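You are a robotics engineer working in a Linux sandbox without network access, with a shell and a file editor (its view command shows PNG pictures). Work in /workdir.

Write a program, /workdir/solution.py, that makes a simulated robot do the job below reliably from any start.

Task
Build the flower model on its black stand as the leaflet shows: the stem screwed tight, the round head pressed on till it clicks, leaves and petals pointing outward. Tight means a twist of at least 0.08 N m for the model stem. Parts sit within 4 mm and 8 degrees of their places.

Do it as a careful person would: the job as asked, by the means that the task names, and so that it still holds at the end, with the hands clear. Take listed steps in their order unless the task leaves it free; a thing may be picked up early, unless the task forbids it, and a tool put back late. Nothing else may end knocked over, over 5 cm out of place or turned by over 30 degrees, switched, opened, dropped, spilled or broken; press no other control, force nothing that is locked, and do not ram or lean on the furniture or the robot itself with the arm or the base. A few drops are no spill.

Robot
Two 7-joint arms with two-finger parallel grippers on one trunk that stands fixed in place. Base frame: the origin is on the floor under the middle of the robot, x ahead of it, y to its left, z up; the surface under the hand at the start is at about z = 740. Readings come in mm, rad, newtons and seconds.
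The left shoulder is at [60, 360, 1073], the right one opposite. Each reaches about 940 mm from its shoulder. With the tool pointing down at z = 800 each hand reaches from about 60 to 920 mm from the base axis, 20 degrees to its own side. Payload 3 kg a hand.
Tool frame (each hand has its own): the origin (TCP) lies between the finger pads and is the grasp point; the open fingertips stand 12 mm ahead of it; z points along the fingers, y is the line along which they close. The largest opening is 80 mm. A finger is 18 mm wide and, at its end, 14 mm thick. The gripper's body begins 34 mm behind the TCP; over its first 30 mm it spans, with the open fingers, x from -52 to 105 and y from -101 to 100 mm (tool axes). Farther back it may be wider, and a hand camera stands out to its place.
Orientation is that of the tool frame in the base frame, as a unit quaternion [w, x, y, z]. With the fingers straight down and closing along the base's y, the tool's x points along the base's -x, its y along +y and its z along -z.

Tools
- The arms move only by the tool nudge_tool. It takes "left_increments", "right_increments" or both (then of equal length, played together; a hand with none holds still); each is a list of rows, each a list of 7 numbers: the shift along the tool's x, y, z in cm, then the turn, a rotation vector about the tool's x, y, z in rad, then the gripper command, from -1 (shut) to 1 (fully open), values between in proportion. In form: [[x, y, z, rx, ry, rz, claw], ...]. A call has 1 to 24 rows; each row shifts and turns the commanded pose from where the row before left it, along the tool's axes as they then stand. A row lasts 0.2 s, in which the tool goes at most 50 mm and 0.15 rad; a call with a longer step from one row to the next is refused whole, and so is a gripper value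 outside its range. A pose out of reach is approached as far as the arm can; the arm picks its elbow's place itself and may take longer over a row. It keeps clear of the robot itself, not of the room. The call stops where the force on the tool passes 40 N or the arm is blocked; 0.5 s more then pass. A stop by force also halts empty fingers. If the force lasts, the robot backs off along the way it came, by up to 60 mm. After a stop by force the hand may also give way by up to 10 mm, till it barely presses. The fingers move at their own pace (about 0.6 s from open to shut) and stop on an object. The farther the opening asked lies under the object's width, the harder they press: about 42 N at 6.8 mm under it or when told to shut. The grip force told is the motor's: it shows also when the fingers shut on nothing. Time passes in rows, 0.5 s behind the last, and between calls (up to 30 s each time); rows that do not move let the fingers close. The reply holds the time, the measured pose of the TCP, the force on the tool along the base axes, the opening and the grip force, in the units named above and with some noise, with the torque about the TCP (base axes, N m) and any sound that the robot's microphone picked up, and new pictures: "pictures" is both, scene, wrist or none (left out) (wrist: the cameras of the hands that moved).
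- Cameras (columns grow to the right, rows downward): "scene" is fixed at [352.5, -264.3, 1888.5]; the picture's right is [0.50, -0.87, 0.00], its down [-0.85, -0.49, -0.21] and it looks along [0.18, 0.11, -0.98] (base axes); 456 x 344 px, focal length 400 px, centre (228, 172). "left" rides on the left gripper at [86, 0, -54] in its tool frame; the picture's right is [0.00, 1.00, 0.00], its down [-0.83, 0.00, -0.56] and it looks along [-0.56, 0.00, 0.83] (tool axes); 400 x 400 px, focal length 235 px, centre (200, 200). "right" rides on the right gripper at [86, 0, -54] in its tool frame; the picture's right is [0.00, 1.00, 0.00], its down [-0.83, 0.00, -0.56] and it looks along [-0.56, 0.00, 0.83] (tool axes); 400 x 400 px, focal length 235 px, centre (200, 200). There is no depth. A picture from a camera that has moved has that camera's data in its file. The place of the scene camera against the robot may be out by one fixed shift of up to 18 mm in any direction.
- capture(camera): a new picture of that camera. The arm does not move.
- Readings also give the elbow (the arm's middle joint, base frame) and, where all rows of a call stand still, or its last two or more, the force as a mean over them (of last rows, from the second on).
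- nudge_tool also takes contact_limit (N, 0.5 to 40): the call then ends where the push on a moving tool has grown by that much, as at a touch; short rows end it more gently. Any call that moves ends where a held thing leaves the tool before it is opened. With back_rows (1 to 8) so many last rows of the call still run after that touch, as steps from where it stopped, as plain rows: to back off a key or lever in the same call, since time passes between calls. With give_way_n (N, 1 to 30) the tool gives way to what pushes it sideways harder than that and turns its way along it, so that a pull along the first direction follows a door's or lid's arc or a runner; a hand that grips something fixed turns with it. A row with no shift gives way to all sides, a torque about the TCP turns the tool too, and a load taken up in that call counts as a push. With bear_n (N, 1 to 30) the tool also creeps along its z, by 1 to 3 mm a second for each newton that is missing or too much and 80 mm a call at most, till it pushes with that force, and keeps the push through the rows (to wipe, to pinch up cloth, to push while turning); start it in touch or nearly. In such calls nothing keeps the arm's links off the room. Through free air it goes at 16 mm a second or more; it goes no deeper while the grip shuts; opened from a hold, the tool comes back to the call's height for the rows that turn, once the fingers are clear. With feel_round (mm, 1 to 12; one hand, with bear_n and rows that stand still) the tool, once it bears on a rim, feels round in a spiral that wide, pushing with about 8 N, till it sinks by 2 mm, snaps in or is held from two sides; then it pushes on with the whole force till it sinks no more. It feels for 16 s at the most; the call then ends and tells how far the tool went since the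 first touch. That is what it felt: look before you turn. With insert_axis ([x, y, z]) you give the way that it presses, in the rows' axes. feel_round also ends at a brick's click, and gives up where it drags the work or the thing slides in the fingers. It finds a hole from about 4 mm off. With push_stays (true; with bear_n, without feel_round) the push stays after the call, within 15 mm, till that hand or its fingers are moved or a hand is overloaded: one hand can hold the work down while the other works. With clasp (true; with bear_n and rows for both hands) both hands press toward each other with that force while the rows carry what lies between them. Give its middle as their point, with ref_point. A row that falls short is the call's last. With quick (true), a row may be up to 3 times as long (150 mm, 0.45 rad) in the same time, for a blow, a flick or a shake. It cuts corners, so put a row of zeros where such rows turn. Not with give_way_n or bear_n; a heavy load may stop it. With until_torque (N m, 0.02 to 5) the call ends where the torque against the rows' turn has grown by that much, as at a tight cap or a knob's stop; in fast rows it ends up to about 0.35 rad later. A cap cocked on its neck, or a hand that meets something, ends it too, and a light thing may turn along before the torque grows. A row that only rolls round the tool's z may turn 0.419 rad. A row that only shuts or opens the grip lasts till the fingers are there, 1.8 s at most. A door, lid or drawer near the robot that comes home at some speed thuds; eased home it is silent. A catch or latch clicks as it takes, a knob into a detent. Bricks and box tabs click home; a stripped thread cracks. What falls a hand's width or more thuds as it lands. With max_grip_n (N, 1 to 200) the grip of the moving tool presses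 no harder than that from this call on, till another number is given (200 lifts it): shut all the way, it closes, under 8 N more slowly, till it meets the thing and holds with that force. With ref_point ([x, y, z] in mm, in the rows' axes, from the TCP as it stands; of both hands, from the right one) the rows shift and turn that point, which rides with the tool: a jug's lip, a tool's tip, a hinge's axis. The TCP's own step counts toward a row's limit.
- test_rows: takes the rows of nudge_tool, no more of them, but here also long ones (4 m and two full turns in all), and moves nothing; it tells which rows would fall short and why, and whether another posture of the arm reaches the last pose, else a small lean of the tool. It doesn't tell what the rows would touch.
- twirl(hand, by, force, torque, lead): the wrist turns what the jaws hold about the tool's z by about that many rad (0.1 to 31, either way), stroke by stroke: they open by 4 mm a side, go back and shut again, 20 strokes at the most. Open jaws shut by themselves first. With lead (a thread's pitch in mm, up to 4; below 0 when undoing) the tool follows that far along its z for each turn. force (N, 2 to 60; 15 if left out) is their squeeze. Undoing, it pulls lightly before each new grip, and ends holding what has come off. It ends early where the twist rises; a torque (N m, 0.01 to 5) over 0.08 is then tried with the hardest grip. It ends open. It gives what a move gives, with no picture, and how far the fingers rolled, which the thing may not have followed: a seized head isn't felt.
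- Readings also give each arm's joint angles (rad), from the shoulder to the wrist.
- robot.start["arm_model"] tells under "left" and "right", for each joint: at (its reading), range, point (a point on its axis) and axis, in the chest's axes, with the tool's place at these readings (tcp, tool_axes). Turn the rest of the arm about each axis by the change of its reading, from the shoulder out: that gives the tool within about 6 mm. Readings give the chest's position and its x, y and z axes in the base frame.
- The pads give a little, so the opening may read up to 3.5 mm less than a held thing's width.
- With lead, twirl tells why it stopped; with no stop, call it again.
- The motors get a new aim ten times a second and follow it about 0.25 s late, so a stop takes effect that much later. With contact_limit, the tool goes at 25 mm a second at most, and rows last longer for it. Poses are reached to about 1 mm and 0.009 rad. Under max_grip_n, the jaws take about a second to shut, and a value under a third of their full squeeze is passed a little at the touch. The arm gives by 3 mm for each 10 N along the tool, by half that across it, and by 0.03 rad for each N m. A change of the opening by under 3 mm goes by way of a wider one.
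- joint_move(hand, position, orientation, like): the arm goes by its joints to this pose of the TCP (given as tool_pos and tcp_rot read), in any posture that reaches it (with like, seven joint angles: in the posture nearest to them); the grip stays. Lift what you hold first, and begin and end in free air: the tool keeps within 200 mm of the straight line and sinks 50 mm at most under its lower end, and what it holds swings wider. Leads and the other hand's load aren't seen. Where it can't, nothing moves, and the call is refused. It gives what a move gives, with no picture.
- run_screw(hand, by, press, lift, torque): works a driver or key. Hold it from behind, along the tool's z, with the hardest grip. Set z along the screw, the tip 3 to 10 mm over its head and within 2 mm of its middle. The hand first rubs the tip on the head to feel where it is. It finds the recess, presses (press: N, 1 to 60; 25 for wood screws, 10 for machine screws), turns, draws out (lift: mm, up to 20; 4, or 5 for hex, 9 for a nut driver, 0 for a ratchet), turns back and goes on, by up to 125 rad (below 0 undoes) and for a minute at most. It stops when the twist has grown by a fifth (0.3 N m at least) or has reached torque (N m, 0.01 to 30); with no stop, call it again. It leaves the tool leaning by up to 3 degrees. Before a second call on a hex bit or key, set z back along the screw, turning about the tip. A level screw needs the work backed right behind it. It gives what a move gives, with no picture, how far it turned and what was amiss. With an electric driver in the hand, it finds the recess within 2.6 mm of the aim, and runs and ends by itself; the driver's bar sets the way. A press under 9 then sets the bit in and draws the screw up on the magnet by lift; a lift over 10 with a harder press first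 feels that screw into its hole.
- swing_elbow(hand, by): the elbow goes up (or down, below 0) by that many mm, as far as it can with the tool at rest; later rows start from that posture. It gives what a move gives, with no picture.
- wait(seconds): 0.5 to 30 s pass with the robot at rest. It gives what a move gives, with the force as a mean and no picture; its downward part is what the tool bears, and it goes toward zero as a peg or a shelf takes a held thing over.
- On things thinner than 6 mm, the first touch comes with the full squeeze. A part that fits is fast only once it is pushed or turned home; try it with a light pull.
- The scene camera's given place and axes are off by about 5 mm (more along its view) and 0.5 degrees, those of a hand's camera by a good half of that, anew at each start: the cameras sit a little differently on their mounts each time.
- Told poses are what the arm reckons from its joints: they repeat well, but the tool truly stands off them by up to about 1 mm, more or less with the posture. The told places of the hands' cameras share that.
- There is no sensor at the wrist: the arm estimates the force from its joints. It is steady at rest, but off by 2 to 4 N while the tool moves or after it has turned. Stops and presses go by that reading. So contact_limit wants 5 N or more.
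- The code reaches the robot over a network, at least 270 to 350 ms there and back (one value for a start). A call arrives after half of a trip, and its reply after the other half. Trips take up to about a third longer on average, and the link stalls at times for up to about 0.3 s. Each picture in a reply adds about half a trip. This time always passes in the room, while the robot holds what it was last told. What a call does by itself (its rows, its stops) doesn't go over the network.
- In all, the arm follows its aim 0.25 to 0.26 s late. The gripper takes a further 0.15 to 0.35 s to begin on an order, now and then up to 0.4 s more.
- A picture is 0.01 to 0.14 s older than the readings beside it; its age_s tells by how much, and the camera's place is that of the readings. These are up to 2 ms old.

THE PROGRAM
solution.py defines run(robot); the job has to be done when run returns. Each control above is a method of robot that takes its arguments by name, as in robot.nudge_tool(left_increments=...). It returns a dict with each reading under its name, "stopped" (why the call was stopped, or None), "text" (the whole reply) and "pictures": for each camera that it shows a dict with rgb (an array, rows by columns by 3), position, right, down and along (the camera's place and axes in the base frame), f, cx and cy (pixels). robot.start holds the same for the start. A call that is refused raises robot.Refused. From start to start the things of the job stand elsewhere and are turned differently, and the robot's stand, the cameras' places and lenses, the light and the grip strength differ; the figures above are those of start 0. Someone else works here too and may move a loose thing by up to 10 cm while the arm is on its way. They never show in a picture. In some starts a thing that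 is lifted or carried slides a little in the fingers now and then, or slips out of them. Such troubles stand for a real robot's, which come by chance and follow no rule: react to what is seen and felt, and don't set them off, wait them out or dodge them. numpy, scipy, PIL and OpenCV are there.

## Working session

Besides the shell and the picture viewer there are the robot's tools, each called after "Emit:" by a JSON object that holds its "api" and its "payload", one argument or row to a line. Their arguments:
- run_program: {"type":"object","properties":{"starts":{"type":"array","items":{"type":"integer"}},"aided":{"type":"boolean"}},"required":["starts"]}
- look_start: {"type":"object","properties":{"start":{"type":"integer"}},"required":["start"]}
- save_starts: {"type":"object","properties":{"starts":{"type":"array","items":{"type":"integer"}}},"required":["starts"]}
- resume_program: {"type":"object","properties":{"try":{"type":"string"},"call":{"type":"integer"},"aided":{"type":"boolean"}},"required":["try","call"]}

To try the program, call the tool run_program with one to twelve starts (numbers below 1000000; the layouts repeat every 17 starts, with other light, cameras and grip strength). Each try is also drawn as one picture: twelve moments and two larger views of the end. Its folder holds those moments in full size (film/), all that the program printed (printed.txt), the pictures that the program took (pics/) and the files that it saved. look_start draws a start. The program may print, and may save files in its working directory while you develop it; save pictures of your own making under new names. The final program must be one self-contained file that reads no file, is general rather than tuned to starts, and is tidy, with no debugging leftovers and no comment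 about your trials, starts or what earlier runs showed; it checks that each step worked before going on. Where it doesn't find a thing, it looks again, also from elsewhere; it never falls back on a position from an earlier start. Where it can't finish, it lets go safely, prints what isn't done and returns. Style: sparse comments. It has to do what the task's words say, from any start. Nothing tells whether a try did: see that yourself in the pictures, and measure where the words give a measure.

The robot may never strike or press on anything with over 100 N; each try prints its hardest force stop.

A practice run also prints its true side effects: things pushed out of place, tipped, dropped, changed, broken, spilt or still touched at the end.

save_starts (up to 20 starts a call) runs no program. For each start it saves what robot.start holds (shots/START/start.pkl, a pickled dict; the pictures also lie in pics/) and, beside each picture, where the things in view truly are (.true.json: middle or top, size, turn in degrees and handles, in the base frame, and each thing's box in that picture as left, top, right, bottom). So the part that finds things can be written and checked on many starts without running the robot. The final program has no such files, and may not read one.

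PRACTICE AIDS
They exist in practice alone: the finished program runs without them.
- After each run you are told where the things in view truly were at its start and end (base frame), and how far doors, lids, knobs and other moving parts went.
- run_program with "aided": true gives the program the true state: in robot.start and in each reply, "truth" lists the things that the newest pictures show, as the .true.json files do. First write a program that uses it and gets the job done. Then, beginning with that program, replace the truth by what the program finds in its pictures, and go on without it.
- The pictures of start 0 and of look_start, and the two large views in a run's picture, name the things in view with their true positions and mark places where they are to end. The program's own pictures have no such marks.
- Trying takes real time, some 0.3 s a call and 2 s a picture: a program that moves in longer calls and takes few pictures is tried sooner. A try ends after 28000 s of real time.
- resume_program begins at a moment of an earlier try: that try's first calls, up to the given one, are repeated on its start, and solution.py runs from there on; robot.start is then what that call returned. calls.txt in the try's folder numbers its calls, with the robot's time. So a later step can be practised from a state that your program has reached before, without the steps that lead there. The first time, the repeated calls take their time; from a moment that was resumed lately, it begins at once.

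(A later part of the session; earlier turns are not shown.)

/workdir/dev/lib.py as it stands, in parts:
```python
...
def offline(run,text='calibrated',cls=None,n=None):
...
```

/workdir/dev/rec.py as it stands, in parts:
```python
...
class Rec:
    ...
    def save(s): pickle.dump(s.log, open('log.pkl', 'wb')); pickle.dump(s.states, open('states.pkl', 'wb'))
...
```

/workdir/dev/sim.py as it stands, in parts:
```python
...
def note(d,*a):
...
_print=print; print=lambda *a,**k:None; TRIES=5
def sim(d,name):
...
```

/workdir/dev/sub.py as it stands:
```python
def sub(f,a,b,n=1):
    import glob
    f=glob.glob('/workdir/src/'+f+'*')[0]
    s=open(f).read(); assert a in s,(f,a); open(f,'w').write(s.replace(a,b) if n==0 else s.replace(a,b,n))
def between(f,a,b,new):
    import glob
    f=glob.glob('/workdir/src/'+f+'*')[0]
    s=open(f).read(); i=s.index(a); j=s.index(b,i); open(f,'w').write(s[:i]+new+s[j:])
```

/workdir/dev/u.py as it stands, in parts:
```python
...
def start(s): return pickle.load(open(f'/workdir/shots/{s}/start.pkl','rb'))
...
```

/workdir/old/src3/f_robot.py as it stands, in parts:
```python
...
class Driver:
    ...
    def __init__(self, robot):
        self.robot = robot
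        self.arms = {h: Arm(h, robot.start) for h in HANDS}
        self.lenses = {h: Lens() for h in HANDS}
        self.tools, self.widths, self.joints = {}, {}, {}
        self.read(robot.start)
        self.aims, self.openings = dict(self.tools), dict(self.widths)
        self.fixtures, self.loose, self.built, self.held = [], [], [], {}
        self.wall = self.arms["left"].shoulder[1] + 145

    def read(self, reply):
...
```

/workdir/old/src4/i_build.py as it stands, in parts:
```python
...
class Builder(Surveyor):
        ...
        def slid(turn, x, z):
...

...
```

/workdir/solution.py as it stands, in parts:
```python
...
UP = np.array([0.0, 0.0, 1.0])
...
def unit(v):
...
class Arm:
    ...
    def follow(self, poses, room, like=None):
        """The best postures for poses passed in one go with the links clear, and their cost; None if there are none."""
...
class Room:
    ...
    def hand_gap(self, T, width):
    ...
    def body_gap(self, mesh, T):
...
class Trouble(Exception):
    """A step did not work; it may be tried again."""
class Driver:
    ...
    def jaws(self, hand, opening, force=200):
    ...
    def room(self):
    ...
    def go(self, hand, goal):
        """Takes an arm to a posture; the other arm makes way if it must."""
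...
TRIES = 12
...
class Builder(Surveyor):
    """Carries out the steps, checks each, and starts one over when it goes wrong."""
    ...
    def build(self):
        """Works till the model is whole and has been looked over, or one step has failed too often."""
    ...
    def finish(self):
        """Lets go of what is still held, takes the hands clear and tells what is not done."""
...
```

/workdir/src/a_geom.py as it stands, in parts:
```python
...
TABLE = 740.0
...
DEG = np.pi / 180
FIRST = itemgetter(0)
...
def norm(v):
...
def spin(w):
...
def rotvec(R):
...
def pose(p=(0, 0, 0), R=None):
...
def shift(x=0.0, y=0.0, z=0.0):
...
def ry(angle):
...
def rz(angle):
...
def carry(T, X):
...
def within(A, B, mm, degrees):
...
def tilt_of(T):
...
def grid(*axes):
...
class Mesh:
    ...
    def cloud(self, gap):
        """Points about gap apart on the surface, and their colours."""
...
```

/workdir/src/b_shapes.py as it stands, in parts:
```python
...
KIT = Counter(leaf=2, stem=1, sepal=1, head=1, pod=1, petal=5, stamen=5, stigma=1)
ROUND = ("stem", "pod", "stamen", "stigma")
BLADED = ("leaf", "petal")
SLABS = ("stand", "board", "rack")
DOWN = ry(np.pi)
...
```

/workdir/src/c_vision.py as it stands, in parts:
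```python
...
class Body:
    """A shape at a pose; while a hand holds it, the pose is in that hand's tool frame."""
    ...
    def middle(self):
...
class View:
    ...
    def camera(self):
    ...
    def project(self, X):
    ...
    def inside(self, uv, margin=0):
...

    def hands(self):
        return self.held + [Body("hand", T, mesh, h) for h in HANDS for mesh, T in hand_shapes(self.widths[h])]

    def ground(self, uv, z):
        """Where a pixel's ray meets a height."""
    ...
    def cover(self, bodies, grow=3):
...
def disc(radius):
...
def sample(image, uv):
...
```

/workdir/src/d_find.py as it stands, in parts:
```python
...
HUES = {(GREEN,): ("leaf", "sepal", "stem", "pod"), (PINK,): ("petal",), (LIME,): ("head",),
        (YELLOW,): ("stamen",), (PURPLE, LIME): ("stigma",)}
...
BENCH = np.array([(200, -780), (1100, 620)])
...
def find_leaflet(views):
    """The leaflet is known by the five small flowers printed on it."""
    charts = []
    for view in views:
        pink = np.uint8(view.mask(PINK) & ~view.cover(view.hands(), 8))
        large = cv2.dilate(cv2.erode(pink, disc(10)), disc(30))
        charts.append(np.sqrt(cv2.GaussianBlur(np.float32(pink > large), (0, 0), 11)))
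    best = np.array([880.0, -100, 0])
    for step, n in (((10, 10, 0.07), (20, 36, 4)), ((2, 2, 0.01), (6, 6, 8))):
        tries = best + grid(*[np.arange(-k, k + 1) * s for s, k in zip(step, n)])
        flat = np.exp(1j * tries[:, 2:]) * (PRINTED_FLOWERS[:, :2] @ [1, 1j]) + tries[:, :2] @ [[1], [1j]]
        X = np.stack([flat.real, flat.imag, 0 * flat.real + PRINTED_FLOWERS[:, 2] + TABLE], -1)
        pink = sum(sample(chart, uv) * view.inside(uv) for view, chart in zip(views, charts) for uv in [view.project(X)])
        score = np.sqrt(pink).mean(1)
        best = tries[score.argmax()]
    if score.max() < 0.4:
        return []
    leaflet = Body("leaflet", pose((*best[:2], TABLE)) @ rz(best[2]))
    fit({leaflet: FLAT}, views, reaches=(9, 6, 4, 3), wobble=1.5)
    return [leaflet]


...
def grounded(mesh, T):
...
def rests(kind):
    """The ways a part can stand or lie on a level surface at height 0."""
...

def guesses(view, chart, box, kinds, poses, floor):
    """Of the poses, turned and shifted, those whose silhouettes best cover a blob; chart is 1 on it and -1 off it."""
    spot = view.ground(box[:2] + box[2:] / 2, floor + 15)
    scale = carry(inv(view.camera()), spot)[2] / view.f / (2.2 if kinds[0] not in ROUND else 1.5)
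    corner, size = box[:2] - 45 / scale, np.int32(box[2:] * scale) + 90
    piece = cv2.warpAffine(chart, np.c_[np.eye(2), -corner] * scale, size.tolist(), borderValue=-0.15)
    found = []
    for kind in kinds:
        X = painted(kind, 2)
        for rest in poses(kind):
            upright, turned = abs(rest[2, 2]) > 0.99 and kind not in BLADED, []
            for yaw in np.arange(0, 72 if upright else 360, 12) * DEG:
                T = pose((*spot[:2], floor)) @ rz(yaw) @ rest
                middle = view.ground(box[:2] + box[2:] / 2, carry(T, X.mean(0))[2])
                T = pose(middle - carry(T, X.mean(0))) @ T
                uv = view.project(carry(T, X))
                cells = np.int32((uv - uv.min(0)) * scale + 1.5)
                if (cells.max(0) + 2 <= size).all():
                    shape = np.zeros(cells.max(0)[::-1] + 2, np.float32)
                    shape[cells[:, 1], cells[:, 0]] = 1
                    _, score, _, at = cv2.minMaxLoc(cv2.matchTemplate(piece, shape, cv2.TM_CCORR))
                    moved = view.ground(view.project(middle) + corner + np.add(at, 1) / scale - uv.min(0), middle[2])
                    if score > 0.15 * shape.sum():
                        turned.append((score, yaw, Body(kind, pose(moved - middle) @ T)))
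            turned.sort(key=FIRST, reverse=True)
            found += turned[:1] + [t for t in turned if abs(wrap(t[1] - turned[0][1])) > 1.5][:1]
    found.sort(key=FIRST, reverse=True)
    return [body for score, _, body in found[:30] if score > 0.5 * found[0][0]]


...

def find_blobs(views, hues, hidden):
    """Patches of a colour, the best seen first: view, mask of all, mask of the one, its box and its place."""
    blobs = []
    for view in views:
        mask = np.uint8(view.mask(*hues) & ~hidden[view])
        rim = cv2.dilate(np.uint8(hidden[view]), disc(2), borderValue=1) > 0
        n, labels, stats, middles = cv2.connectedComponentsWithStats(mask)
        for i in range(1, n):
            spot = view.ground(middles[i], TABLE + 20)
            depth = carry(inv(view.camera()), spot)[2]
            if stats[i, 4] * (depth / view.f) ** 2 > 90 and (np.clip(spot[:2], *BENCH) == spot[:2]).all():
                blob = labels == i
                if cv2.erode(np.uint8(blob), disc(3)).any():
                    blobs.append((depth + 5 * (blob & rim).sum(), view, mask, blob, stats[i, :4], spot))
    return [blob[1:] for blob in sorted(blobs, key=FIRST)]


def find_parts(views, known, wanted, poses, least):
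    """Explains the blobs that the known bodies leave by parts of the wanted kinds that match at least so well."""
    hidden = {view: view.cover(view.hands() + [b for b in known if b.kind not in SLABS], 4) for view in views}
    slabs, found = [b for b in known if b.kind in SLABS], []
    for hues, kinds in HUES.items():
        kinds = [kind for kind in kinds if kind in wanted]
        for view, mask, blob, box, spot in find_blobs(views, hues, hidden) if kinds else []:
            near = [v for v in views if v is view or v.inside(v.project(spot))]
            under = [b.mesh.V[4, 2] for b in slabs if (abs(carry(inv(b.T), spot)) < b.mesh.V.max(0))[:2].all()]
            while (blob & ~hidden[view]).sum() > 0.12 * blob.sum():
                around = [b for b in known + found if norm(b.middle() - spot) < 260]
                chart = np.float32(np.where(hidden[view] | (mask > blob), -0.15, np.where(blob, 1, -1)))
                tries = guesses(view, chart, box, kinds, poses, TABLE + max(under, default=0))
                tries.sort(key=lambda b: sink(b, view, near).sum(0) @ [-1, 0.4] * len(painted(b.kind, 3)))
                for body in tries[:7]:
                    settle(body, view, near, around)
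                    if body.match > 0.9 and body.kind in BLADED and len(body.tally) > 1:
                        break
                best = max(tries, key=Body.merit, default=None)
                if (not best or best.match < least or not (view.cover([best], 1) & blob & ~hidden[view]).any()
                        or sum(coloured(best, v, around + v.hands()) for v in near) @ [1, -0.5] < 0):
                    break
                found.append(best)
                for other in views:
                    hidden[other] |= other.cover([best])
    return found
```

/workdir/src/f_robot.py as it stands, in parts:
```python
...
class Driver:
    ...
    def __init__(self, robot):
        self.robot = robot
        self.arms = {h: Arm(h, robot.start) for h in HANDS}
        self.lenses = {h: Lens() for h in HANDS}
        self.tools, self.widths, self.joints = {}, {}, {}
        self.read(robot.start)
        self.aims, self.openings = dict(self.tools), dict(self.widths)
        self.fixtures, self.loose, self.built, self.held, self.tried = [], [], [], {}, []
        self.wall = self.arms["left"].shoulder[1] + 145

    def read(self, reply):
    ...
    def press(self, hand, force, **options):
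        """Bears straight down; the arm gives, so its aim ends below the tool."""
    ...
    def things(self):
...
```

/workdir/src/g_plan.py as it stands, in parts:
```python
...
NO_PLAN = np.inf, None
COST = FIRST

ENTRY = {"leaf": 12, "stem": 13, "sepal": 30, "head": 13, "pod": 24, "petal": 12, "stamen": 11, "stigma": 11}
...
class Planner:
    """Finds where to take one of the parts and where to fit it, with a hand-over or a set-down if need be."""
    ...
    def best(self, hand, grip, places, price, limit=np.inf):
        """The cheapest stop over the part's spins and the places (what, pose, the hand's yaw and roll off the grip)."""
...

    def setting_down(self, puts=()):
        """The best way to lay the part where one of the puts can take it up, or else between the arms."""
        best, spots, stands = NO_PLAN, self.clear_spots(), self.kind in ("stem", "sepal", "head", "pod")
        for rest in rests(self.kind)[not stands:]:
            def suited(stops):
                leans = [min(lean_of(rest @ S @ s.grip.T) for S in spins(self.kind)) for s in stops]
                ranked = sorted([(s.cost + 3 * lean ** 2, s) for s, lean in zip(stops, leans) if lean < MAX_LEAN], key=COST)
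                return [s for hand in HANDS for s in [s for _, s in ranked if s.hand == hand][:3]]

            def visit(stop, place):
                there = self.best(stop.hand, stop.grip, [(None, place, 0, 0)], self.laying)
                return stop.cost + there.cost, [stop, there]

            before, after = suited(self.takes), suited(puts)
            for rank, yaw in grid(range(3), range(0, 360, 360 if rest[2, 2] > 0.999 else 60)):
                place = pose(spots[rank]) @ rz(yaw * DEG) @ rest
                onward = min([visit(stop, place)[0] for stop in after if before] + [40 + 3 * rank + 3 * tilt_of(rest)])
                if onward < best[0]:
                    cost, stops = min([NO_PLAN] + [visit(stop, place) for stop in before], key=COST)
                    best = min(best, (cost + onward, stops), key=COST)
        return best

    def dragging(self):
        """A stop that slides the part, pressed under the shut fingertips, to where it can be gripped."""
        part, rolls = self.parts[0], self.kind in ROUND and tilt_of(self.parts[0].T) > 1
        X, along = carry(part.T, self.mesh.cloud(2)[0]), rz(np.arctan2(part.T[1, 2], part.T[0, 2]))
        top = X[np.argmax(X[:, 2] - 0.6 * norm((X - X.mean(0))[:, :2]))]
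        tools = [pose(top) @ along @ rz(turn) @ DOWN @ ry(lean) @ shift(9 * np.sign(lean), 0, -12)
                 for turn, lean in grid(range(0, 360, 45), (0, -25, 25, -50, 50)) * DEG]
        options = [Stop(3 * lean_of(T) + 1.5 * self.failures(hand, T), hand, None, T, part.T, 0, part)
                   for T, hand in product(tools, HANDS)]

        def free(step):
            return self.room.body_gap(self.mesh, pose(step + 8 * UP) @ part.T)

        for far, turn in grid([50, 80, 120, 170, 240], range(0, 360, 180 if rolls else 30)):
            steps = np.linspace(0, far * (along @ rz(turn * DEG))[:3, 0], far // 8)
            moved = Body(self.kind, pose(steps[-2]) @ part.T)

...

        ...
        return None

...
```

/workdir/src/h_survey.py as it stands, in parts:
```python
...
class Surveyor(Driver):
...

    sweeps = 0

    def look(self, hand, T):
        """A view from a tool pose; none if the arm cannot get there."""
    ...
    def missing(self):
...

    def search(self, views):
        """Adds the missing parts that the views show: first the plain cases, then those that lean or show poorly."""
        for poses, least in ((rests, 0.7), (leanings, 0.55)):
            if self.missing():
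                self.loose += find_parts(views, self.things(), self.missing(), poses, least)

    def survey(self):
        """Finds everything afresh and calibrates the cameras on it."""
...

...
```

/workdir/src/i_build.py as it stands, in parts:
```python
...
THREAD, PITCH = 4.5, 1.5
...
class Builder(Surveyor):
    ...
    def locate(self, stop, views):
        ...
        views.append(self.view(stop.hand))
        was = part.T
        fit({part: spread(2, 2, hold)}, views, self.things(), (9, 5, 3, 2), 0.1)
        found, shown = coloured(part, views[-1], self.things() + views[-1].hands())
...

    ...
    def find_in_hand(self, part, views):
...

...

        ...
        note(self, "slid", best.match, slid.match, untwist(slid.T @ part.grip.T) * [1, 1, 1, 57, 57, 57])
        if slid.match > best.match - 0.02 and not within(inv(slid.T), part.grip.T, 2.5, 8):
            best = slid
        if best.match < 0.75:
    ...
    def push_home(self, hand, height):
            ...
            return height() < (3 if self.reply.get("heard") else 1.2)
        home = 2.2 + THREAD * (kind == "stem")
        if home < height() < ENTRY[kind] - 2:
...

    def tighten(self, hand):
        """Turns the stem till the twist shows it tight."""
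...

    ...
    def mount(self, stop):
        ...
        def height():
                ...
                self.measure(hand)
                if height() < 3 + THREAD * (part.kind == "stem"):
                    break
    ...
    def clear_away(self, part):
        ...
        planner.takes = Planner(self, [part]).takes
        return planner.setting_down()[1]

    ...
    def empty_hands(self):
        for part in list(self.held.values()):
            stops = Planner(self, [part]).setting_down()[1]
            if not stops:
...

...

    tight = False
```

```bash
cd /workdir && cat > tmp/e.py <<'E'
exec(open('dev/sub.py').read())
import re,glob
# tidy aliases
sub('g','COST = FIRST\n','')
for f in glob.glob('src/*.py'):
    s=open(f).read(); open(f,'w').write(re.sub(r'\bCOST\b','FIRST',s))
sub('h','''    sweeps = 0

''','')
sub('i','''
    tight = False
''','')
sub('f','''        self.fixtures, self.loose, self.built, self.held, self.tried = [], [], [], {}, []
''','''        self.fixtures, self.loose, self.built, self.held = [], [], [], {}
        self.tried, self.sweeps, self.tight = [], 0, False
''')
sub('i','        was = part.T\n','        was = part.T  # dev\n')
# slides go down
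sub('i','''        if slid.match > best.match - 0.02 and not within(inv(slid.T), part.grip.T, 2.5, 8):
''','''        change = slid.T @ part.grip.T
        if slid.match > best.match - 0.02 and (tool[2, :3] @ change[:3, 3] < -2.2 or norm(rotvec(change)) > 8 * DEG):
''')
between('i','        home = 2.2 + THREAD','    def tighten','''        home = THREAD * (kind == "stem")
        if home + 2.2 < height() < ENTRY[kind] - 2:
            self.press(hand, 14)
            note(self, "pressed hard", height())
        return height() < home + 3.8

''')
sub('i','if height() < 3 + THREAD','if height() < 4 + THREAD')
# parts that lie on the model
between('d','def find_blobs(','def find_parts','''def find_blobs(views, hues, hidden, levels):
    """Patches of a colour, the best seen first: view, mask of all, mask of the one, its box and its place."""
    masks = {view: np.uint8(view.mask(*hues) & ~hidden[view]) for view in views}
    soft = {view: cv2.GaussianBlur(np.float32(mask), (0, 0), 3) for view, mask in masks.items()}
    blobs = []
    for view, mask in masks.items():
        rim = cv2.dilate(np.uint8(hidden[view]), disc(2), borderValue=1) > 0
        _, labels, stats, middles = cv2.connectedComponentsWithStats(mask)
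        for i in np.unique(labels[cv2.erode(mask, disc(3)) > 0]):
            X = np.array([view.ground(middles[i], level) for level in levels])
            spot = X[np.argmax(sum(v.read(soft[v], X) for v in views))]
            depth = carry(inv(view.camera()), spot)[2]
            if stats[i, 4] * (depth / view.f) ** 2 > 90 and (np.clip(spot[:2], *BENCH) == spot[:2]).all():
                blobs.append((depth + 5 * rim[labels == i].sum(), view, mask, labels == i, stats[i, :4], spot))
    return [blob[1:] for blob in sorted(blobs, key=FIRST)]


''')
between('d','def find_parts(','            while (blob','''def find_parts(views, known, wanted, poses, least, beneath=()):
    """Explains the blobs that the known bodies leave by parts of the wanted kinds that match at least so well.

    The parts lie on the table, on the slabs or on the bodies beneath.
    """
    slabs, found = [b for b in known if b.kind in SLABS], []
    levels = np.arange(TABLE + 20, max([b.middle()[2] + 50 for b in beneath] + [TABLE + 21]), 6)
    for hues, kinds in HUES.items():
        kinds = [kind for kind in kinds if kind in wanted]
        if not kinds:
            continue
        grounds = slabs + [b for b in beneath if not np.isin(b.mesh.colour, hues).any()]
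        hidden = {view: view.cover(view.hands() + [b for b in known + found if b not in grounds], 4) for view in views}
        for view, mask, blob, box, spot in find_blobs(views, hues, hidden, levels):
            near = [v for v in views if v is view or v.inside(v.project(spot))]
            under = [b for b in slabs if (abs(carry(inv(b.T), spot)) < b.mesh.V.max(0))[:2].all()]
            floor = max([TABLE + b.mesh.V[4, 2] for b in under] + [spot[2] - 20])
''')
sub('d','poses, TABLE + max(under, default=0))','poses, floor)')
sub('d','''sum(sample(chart, uv) * view.inside(uv) for view, chart in zip(views, charts) for uv in [view.project(X)])''','''sum(view.read(chart, X) for view, chart in zip(views, charts))''')
sub('c','''    def hands(self):
''','''    def read(self, chart, X):
        """What a chart of the picture holds where the points show; 0 outside the picture."""
        uv = self.project(X)
        return sample(chart, uv) * self.inside(uv)

    def hands(self):
''')
between('h','    def search(self','    def survey','''    def search(self, views):
        """Adds the missing parts that the views show: first the plain cases, then those that lean or lie on the model."""
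        for poses, least, beneath in ((rests, 0.7, []), (leanings, 0.7, self.built), (leanings, 0.55, []), (leanings, 0.55, self.built)):
            if self.missing():
                self.loose += find_parts(views, self.things(), self.missing(), poses, least, beneath)

''')
# last resort for setting down
sub('g','''    def setting_down(self, puts=()):''','''    def setting_down(self, puts=(), poses=()):''')
sub('g','for rest in rests(self.kind)[not stands:]:','for rest in poses or rests(self.kind)[not stands:]:')
sub('g','''    def dragging(self):''','''    def ridding(self):
        """Stops that lay the part on a bare place, if need be in a pose from which it will tip over."""
        held = [inv(stop.grip.T) for stop in sorted(self.takes, key=FIRST)[:1]]
        poses = [grounded(self.mesh, pose(R=ry(lean * DEG) @ DOWN @ T) @ pose(-self.mesh.middle))
                 for T in held for lean in (-45, -20, 0, 20, 45)]
        poses.sort(key=lambda T: carry(T, self.mesh.middle)[2])
        ways = (self.setting_down(poses=some)[1] for some in [(), *zip(poses)])
        return next(filter(None, ways), None)

    def dragging(self):''')
sub('i','return planner.setting_down()[1]','return planner.ridding()')
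sub('i','stops = Planner(self, [part]).setting_down()[1]','stops = Planner(self, [part]).ridding()')
E
python tmp/e.py && cat dev/surv.py && cat dev/replay.py | head -40 && sed -n 1,75p src/b_shapes.py | cut -c1-200
```

```text
# surv.py pattern: redo the first survey of logged runs and compare with the layout's truth
exec(open('/workdir/dev/lib.py').read())
from multiprocessing import Pool
def truth(s):
    T={}
    for f in glob.glob(f'/workdir/shots/{s%17}/pics/*.true.json'):
        t=json.load(open(f)); t=t if isinstance(t,list) else t['things']
        for x in t: T[x['name'],tuple(x['centre'])]=x
    return list(T.values())
def one(run):
    d=offline(run,cls=Builder,text='first'); n=[s[0] for s in pickle.load(open(f'/workdir/runs/{run}/states.pkl','rb')) if s[1].startswith('first')][0]
    views=[d.V[i] for i in d.V if 1<=i<=n]; self=d; t=time.time()
    for l in d.lenses.values(): l.T=np.eye(4)
    d.loose=[]; d.view=lambda h:views[HANDS.index(h)]; d.sweep=lambda:views[2:]; d.circle=lambda *a:[]
    d.survey(); bad=[]; B=d.built+d.loose
    for x in truth(int(run.split('start')[1])):
        k=next((v for n,v in NAMES.items() if x['name'].startswith(n)),None)
        if k:
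            b=min([b for b in B if b.kind==k],key=lambda b:norm(b.middle()-x['centre']),default=None)
            if not b or norm(b.middle()-x['centre'])>(13 if k=='sepal' else 7) or abs(tilt_of(b.T)/DEG-x['tilt'])>8 or k=='stand' and abs(wrap(yaw_of(b.T)-x['yaw']*DEG))>.05: bad.append((k,x['centre'],x['yaw'],x['tilt'],b and desc(b)))
    w=min(d.loose,key=lambda b:b.match)
    return '%s %.0fs n%d fix%d worst %s %.2f %s'%(run,time.time()-t,len(d.loose),len(d.fixtures),w.kind,w.match,bad)
R=sorted(os.path.basename(os.path.dirname(r)) for a in sys.argv[1:] for r in glob.glob(f'/workdir/runs/{a}*/states.pkl'))
for l in Pool(2).imap(one,R): print(l)
# replays the two measures before each first insertion; tells where the part then seems to be once it is seated
exec(open('/workdir/dev/lib.py').read())
from multiprocessing import Pool
for a in sys.argv[2:]: exec(a)
def one(run):
    d=offline(run,cls=Builder,n=99999); S=pickle.load(open(f'/workdir/runs/{run}/states.pkl','rb')); out=[]
    plans=[i for i,s in enumerate(S) if s[1].startswith('PLAN')]+[len(S)]
    for a,b in zip(plans,plans[1:]):
        seg=S[a:b]; ms=[i for i,s in enumerate(seg) if s[1].startswith('measure')]
        if len(ms)<3 or seg[0][2]['held'] or any(s[1].startswith('pass') for s in seg): continue
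        pr=[s for s in seg[ms[1]:ms[2]] if s[1].startswith(('pressed','felt'))]
        if not pr: continue
        restore(d,seg[ms[0]-1][2]); hand,p=list(d.held.items())[0]; p.T=inv(p.grip.T); mt=[]
        try:
            for i in ms[:2]:
                n=seg[i][0]; d.read([r for _,_,r in d.L[:n+1] if isinstance(r,dict) and 'left_tool_pos' in r][-1])
                def view(h):
                    v=next(d.V[j] for j in (n-1,n) if d.V[j].hand==h); v.held=[p]; return v
                d.view=view; d.measure(hand); mt.append(p.match)
        except Trouble as e: out.append((p.kind,run,n,None,str(e))); continue
        d.read(d.L[pr[-1][0]][2]); _,on,seats=next(s for s in STEPS if s[0]==p.kind); base=next(b for b in d.built if b.kind==on)
        off=min(((inv(base.T@s)@p.at(d.tools))[:3,3] for s in seats),key=norm)
        out.append((p.kind,run,n,np.r_[off,(p.T@p.grip.T)[:3,3]*0+(p.T-inv(p.grip.T))[:3,3],min(mt)],''))
    return out
R=sum(Pool(2).map(one,sorted(os.path.basename(r) for r in glob.glob(f'/workdir/runs/{sys.argv[1]}*'))),[])
for k,_,_ in STEPS:
    X=np.array([r[3] for r in R if r[0]==k and r[3] is not None])
    if len(X): print('%-7s n%3d off'%(k,len(X)),X[:,:3].mean(0),X[:,:3].std(0),'hand',X[:,3:6].mean(0),X[:,3:6].std(0),'match %.2f %.2f'%(X[:,6].mean(),X[:,6].min()))
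for r in R:
    if r[3] is None or norm(r[3][:3]-[0,0,4.5*(r[0]=='stem')])>2: print(r)
# ---------------------------------------------------------------- shapes

GREEN, LIME, PINK, PURPLE, YELLOW, WOOD, CREAM, BLACK, HOLE, WHITE, GREY = range(11)
FIFTH = 72 * DEG
PETAL_BLADE = [
    (2, 23.8, 5.9, -1.6), (9, 28.7, 5.3, -1.7), (16, 33.7, 6.5, -1.8), (22, 37.7, 9.2, -1.6),
    (28, 41.3, 13.3, -1), (35, 45, 20.8, 0.5), (43, 48.7, 25.6, 2.2), (52, 52.3, 28.2, 3.5),
    (61, 55.2, 29.1, 4), (69, 56.9, 26.9, 3.6), (76, 57.4, 22.1, 2.4), (81, 57.5, 16.4, 1.2),
    (84.5, 57.4, 10.6, 0.2), (87.7, 56.8, 1.6, 0)]
LEAF_BLADE = [
    (2, 21.5, 8.1, -0.1), (9, 23.2, 7.3, 0.9), (16, 24.9, 7.9, 1.8), (22, 26.5, 9.8, 2.5),
    (29, 28.5, 13.6, 3.4), (37, 31.1, 20, 4.3), (45, 34.3, 27.4, 5.2), (53, 36.7, 27.3, 5.4),
    (62, 38.5, 25.3, 5), (71, 39.8, 21.3, 4.4), (80, 40.7, 15.8, 3.5), (89, 41.5, 9.4, 2.5),
    (96, 42.1, 4, 1.8), (103.2, 42.9, 1, 0)]
SEPAL_BLADE = [
    (12, 2.5, 4.7, -0.7), (17, 3.2, 4.6, -0.2), (22, 3.8, 6.6, 0.4), (26, 4.4, 10, 0.8),
    (30, 5, 11.9, 1.2), (34, 5.6, 12, 1.4), (38, 6.1, 10.7, 1.4), (42, 6.4, 8.6, 1.2),
    (46, 6.8, 5.9, 0.9), (50, 7.1, 3.2, 0.5), (53, 7.3, 1.9, 0.2), (54.4, 7.3, 1.1, 0)]
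LEAF_SLOTS = [rz(k * np.pi) @ shift(42, 0, 22) for k in range(2)]
PETAL_SLOTS = [rz(k * FIFTH) @ shift(31.2) for k in range(5)]
STAMEN_HOLES = [rz((k + 0.5) * FIFTH) @ shift(23.6) for k in range(5)]
PAGE = shift(z=4) @ ry(30 * DEG)
PRINTED_FLOWERS = carry(PAGE, [(0, 155, 25), (0, 33, 72), (0, -130, 45), (0, -50, 145), (0, -149, 147)])

SHAPES = {
    "stand": Mesh(block([(85, 60, 0), (85, 60, 22)], BLACK), patch(oblong(-50, 50, -54.2, -38.3, 22.3), WHITE),
                  lathe([(4.4, 22), (4.4, 33), (3, 35)], GREY, 10),
                  *[placed(T, patch(oblong(-2.35, 2.35, -9.4, 9.4, 0.05), HOLE)) for T in LEAF_SLOTS]),
    "leaf": Mesh(block([(0.8, 7.6, -12), (2, 9, -9), (2, 9, 0), (4, 10, 0), (4, 10, 24)], GREEN),
                 blade(LEAF_BLADE, 2.7, GREEN)),
    "stem": Mesh(lathe([(13.6, 0), (13.8, 14), (9, 18), (9, 78), (5, 78), (5, 105.7), (3.4, 108)], GREEN)),
    "sepal": Mesh(lathe([(13, 0), (13, 15.8)], GREEN), patch(circle(5.2, 15.85, 12), HOLE),
                  *[placed(rz(k * FIFTH), blade(SEPAL_BLADE, 2.35, GREEN)) for k in range(5)]),
    "head": Mesh(lathe([(10, -31), (26, -26.2), (39.4, -15.6), (39.85, 0)], LIME, 40),
                 lathe([(6.9, 0), (6.9, 20.6), (5.3, 24)], LIME),
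                 *[placed(T, patch(oblong(-2.2, 2.2, -6.2, 6.2, 0.05), HOLE)) for T in PETAL_SLOTS],
                 *[placed(T, patch(circle(3.1, 0.05, 12), HOLE)) for T in STAMEN_HOLES]),
    "pod": Mesh(lathe([(11.3, 0), (13.4, 6.3), (13.4, 28), (7, 40)], GREEN), patch(circle(3.1, 40.05, 12), HOLE)),
    "petal": Mesh(block([(0.9, 4.7, -12), (2, 6, -9), (2, 6, 0), (4, 7, 0), (4, 7, 24)], PINK),
                  blade(PETAL_BLADE, 2.3, PINK)),
    "stamen": Mesh(lathe([(1.6, -11), (2.9, -8), (2.9, 0), (5, 0), (5, 3), (2.6, 5.8), (2.6, 46.3)], CREAM, 12),
                   lathe([(3.2, 46.3), (6, 49.3), (6, 65.8), (2.4, 69)], YELLOW, 12)),
    "stigma": Mesh(lathe([(1.6, -10.7), (2.9, -8), (2.9, 0), (6, 0), (6, 1.5), (3.4, 7.5), (3.4, 35.5)], LIME, 12),
                   lathe([(4.3, 35.5), (8.9, 39.4), (8.9, 50.3), (6.3, 52.4)], PURPLE)),
    "board": Mesh(block([(95, 135, 0), (95, 135, 18)], WOOD)),
    "rack": Mesh(block([(80, 135, 0), (80, 135, 18)], WOOD)),
    "leaflet": Mesh(*[placed(PAGE, loft([oblong(0, 3, y, y + 140, z) for z in (0, 99, 198, 297)], WHITE))
                      for y in (-210, -70, 70)]),
}
KIT = Counter(leaf=2, stem=1, sepal=1, head=1, pod=1, petal=5, stamen=5, stigma=1)
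ROUND = ("stem", "pod", "stamen", "stigma")
BLADED = ("leaf", "petal")
SLABS = ("stand", "board", "rack")

DOWN = ry(np.pi)
CAMERA = shift(86.2, 0, -54.1) @ ry(-34.2 * DEG) @ rz(np.pi / 2)
PAD = loft([oblong(-8.5, 8.5, -0.4, 9.5, z) for z in (-4.5, 11.5)], BLACK)
FINGER = Mesh(PAD, loft([oblong(-10.5, 10.5, 11, 25.5, -36), oblong(-10.5, 10.5, 12, 25, -23),
                         oblong(-9, 9, 8, 15.5, -5.5), oblong(-8.5, 8.5, 9.5, 14.5, 11.3)], GREY))
PALM = Mesh(block([(28, 96, -105), (22, 101, -50), (19, 99, -39), (17, 90, -34)], GREY),
            lathe([(45, -260), (45, -105)], GREY, 8),
            loft([oblong(-52, -29, -17, 17, z) for z in (-81, -44)], BLACK),
            placed(CAMERA, block([(17, 11.5, -25), (17, 11.5, 0)], BLACK)),
            loft([oblong(28, 38, -5, 5, -98), oblong(72, 92, -5, 5, -72)], BLACK))


def hand_shapes(width):
    return (PALM, np.eye(4)), (FINGER, shift(y=width / 2)), (FINGER, rz(np.pi) @ shift(y=width / 2))


def sight(eye, heading, dip):
    """The tool pose that puts the hand's camera at eye, looking along heading and down by dip."""
    return pose(eye) @ rz(heading) @ ry(dip - 55.8 * DEG) @ DOWN @ pose(-CAMERA[:3, 3])
```

```bash
cd /workdir && export OMP_NUM_THREADS=1 OPENBLAS_NUM_THREADS=1 && cat > tmp/e.py <<'E'
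exec(open('dev/sub.py').read())
sub('h','((rests, 0.7, []), (leanings, 0.7, self.built), (leanings, 0.55, []), (leanings, 0.55, self.built))','((rests, 0.7, []), (leanings, 0.6, self.built), (leanings, 0.55, []))')
E
python tmp/e.py; cat > tmp/run_stress.py <<'E'
class Stress(Builder):
    def __init__(s, robot):
        Builder.__init__(s, robot)
        s.rng=r=np.random.default_rng(int(robot.start['pictures']['left']['rgb'].sum()))
        s.drops=set(r.choice([7,8,9,10,11],3,replace=False).tolist())|{int(r.choice([2,5,5,13,15]))}
    def mount(s, stop):
        h=stop.hand
        if len(s.built) not in s.drops: return Builder.mount(s, stop)
        s.drops.remove(len(s.built))
        H=stop.path[0]; way=s.tools[h][:3,3]-H[:3,3]; way[2]=0
        for up in (0,30,60,100):
            T=pose(unit(way)*s.rng.uniform(0,130)+up*UP)@H
            f=s.arms[h].follow([T],s.room(),stop.q)
            if f and s.room().body_gap(s.held[h].mesh,T@s.held[h].T)>15 and s.room().hand_gap(T,40)>15: break
        s.go(h,f[0][0] if f else stop.q)
        k=s.held[h].kind; s.jaws(h,s.widths[h]+14); s.held.pop(h); s.tried=[]
        raise Trouble('TEST DROP '+k)
def run(robot):
    global TRIES; TRIES=8
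    robot=Rec(robot); d=Stress(robot); t=time.time()
    try: d.build(); d.finish()
    except Exception: print(traceback.format_exc()[-700:])
    robot.save(); print('real %.0f cpu %.0f'%(time.time()-t,time.process_time()))
E
python dev/surv.py 014; (cat src/*.py dev/rec.py tmp/run_stress.py) > solution.py && python -c "import solution"
```

```text
014_start104 13s n17 fix3 worst stamen 0.80 []
014_start105 13s n17 fix3 worst stamen 0.83 []
014_start106 13s n17 fix3 worst stamen 0.79 []
014_start107 12s n17 fix3 worst stamen 0.82 []
014_start110 12s n17 fix3 worst stamen 0.86 []
014_start111 13s n17 fix3 worst stamen 0.83 []
014_start113 13s n17 fix3 worst stamen 0.85 []
014_start114 13s n17 fix3 worst stamen 0.86 []
014_start116 13s n17 fix3 worst stamen 0.84 []
014_start117 13s n17 fix3 worst stamen 0.84 []
```

```bash
cd /workdir && export OMP_NUM_THREADS=1 OPENBLAS_NUM_THREADS=1 && cat > dev/synth.py <<'E'
# synth.py from to : kinematic dry runs on made-up layouts
import sys
src=open('/workdir/dev/sim.py').read().split("if __name__")[0]; exec(src)
RUNS={}
for r in sorted(glob.glob('/workdir/runs/01[234]_*/states.pkl')):
    n=os.path.basename(os.path.dirname(r)); RUNS[int(n.split('start')[1])%17]=n
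def first(n): return [s for s in pickle.load(open(f'/workdir/runs/{n}/states.pkl','rb')) if s[1].startswith('calibrated')][0][2]
ST={k:first(n) for k,n in RUNS.items()}
def bodies(L): return [Body(k,np.array(T)) for k,T,*_ in L]
def pts(b): return carry(b.T,b.mesh.cloud(4)[0])
def slotted(b): return b.kind in('petal','stamen','stigma','leaf') and tilt_of(b.T)<.25
POOL=[b for s in ST.values() for b in bodies(s['loose']+s['built']) if not slotted(b)]
def gap2(a,b): return cKDTree(pts(a)[:,:2]).query(pts(b)[:,:2])[0].min()
def make(seed):
    r=np.random.default_rng(seed); k=sorted(RUNS)[seed%len(RUNS)]; d=offline(RUNS[k],cls=Sim)
    keep=[b for b in d.loose if slotted(b)]; todo=d.built+sorted([b for b in d.loose if not slotted(b)],key=lambda b:-b.mesh.radius); done=[]
    for b in todo:
        same=[p for p in POOL if p.kind==b.kind]
        for n in range(3000):
            a,c=[same[i] for i in r.integers(len(same),size=2)]
            T=grounded(b.mesh,rz(r.uniform(0,7))@pose(R=a.T)@pose(-b.mesh.middle))
            b.T=pose((*(c.middle()[:2]+r.normal(0,15+n/40,2)),TABLE))@T; X=pts(b); ok=X[:,1].max()<d.wall-30
            for f in d.fixtures:
                if not ok: break
                if f.kind in SLABS and b.kind!='stand' and (abs(carry(inv(f.T),X)[:,:2])<f.mesh.V.max(0)[:2]).all(): b.T=shift(z=18)@b.T
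                else: ok=gap2(f,b)>(25 if b.kind=='stand' else 8)
            if ok and all(norm(o.middle()-b.middle())>260 or gap2(o,b)>12 for o in keep+done): break
        done.append(b)
    return d
if __name__=='__main__':
    for seed in range(int(sys.argv[1]),int(sys.argv[2])):
        try: sim(make(seed),'S%d'%seed)
        except Exception: _print('S%d'%seed,'CRASH',traceback.format_exc()[-500:],flush=True)
E
cat > tmp/x.py <<'E'
exec(open('/workdir/dev/synth.py').read().split("if __name__=='__main__':\n    for seed")[0])
_print(sorted(RUNS))
from collections import defaultdict
G=defaultdict(list)
for k,s in ST.items():
    F,L,B=bodies(s['fixtures']),[b for b in bodies(s['loose']) if not slotted(b)],bodies(s['built'])
    G['part-part'].append(min(gap2(a,b) for a in L for b in L if a is not b and norm(a.middle()-b.middle())<200))
    G['part-stand'].append(min(gap2(a,B[0]) for a in L))
    G['stand-fix'].append(min(gap2(a,B[0]) for a in F))
    G['part-slab'].append(min(gap2(a,f) for a in L for f in F if f.kind in SLABS and pts(a)[:,2].min()<TABLE+5))
    G['part-leaflet'].append(min(gap2(a,f) for a in L for f in F if f.kind not in SLABS))
for k,v in G.items(): _print(k,np.sort(v).round())
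for kind in KIT: _print(kind,sorted((round(tilt_of(b.T)/DEG),round(pts(b)[:,2].min()-TABLE)) for b in POOL if b.kind==kind)[::1 if kind not in BLADED else 3])
E
python tmp/x.py
```

```text
[0, 1, 2, 3, 4, 5, 6, 7, 8, 9, 10, 11, 12, 13, 14, 15, 16]
part-part [ 1.  9. 21. 28. 32. 34. 36. 36. 38. 39. 40. 43. 44. 48. 52. 55. 57.]
part-stand [16. 24. 28. 31. 32. 34. 34. 36. 44. 46. 47. 49. 50. 52. 53. 59. 61.]
stand-fix [16. 19. 20. 24. 28. 29. 29. 30. 32. 36. 38. 43. 44. 58. 65. 68. 86.]
part-slab [0. 0. 0. 0. 0. 0. 0. 0. 0. 0. 0. 0. 0. 0. 0. 0. 0.]
part-leaflet [ 0.  7. 11. 30. 37. 38. 38. 45. 46. 48. 48. 50. 50. 51. 58. 64. 66.]
leaf [(18, 0), (18, 0), (27, -1), (27, -1), (27, -1), (27, 0), (27, 0), (28, -1), (28, -1), (28, -1), (28, -1)]
stem [(0, -1), (0, 0), (0, 0), (0, 0), (0, 0), (0, 0), (0, 0), (0, 0), (0, 0), (0, 18), (0, 18), (59, -1), (93, -1), (93, 0), (94, -1), (94, -1), (94, -1)]
sepal [(0, -1), (0, 18), (0, 18), (0, 18), (0, 18), (1, 17), (1, 17), (1, 18), (11, 0), (11, 0), (13, 0), (17, 0), (20, -1), (21, -1), (24, -1), (24, 0), (25, 0)]
head [(0, -1), (0, -1), (0, -1), (0, -1), (0, -1), (0, 0), (0, 0), (0, 0), (0, 0), (0, 17), (0, 18), (1, 18), (7, 1), (11, 0), (13, 0), (17, 0), (18, 1)]
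pod [(0, -1), (0, -1), (0, -1), (0, -1), (0, -1), (0, 0), (0, 0), (0, 0), (0, 0), (0, 0), (0, 17), (0, 18), (0, 18), (0, 18), (1, -1), (1, -1), (1, -1)]
petal [(27, -1), (27, -1), (28, -1), (28, 0), (28, 0), (37, -2), (37, -2), (37, -1), (37, -1), (37, -1), (37, -1), (37, -1), (37, -1), (37, -1), (37, -1), (37, -1), (37, -1), (37, -1), (37, -1), (37, -1), (37, -1), (37, -1), (37, -1), (37, 0), (38, -1), (43, -1)]
stamen []
stigma [(85, 0), (86, -1), (86, -1), (86, -1), (86, 0), (86, 0), (86, 0), (86, 0), (86, 0), (86, 0), (86, 0), (86, 0), (86, 0), (86, 0), (86, 0), (86, 0), (87, 0)]
```

```bash
cd /workdir && export OMP_NUM_THREADS=1 OPENBLAS_NUM_THREADS=1 && python - <<'E'
s=open('dev/synth.py').read()
a=s.index("            T=grounded(b.mesh"); b=s.index("        done.append(b)")
s=s[:a]+'''            R=min(rests(b.kind),key=lambda T:abs(tilt_of(T)-max(tilt_of(a.T),.5*(b.kind in BLADED))))
            if b.kind in('head','sepal'): R=rests(b.kind)[0]
            b.T=pose((*(c.middle()[:2]+r.normal(0,15+n/40,2)),TABLE))@rz(r.uniform(0,7))@R; ok=pts(b)[:,1].max()<d.wall-30
            ok=ok and all(gap2(f,b)>(16 if b.kind=='stand' else 5) for f in d.fixtures if b.kind=='stand' or f.kind not in SLABS)
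            if ok and all(norm(o.middle()-b.middle())>260 or gap2(o,b)>20 for o in keep+done) and lean(b,d): break
'''+s[b:]
s=s.replace("def make(seed):",'''def floor(X,d):
    return TABLE+18*np.any([(abs(carry(inv(f.T),X)[:,:2])<f.mesh.V.max(0)[:2]).all(1) for f in d.fixtures if f.kind in SLABS],0)
def lean(b,d):
    f=floor(pts(b),d)
    if np.ptp(f)==0: b.T=shift(z=f[0]-TABLE)@b.T; return True
    if b.kind in ROUND and tilt_of(b.T)<.2: return False
    C=pose(pts(b).mean(0)); o=[]
    for w in grid(range(-28,29,4),range(-28,29,4),[0]):
        if norm(w)>29: continue
        T=C@pose(R=spin(w*DEG))@inv(C)@b.T; X=carry(T,b.mesh.cloud(4)[0]); z=(floor(X,d)-X[:,2]).max(); o.append((z,shift(z=z)@T))
    b.T=min(o,key=FIRST)[1]; return True
def make(seed):''')
open('dev/synth.py','w').write(s)
E
(nohup python dev/synth.py 0 22 > tmp/s0.txt 2>&1 &) ; (nohup python dev/synth.py 22 44 > tmp/s1.txt 2>&1 &) ; sleep 200; cat tmp/s0.txt tmp/s1.txt
```

```text
S0 OK 89s routes 17s swings 97 petal LAY
S1 OK 94s routes 7s swings 85 
S22 OK 107s routes 11s swings 100 stem LAY
```

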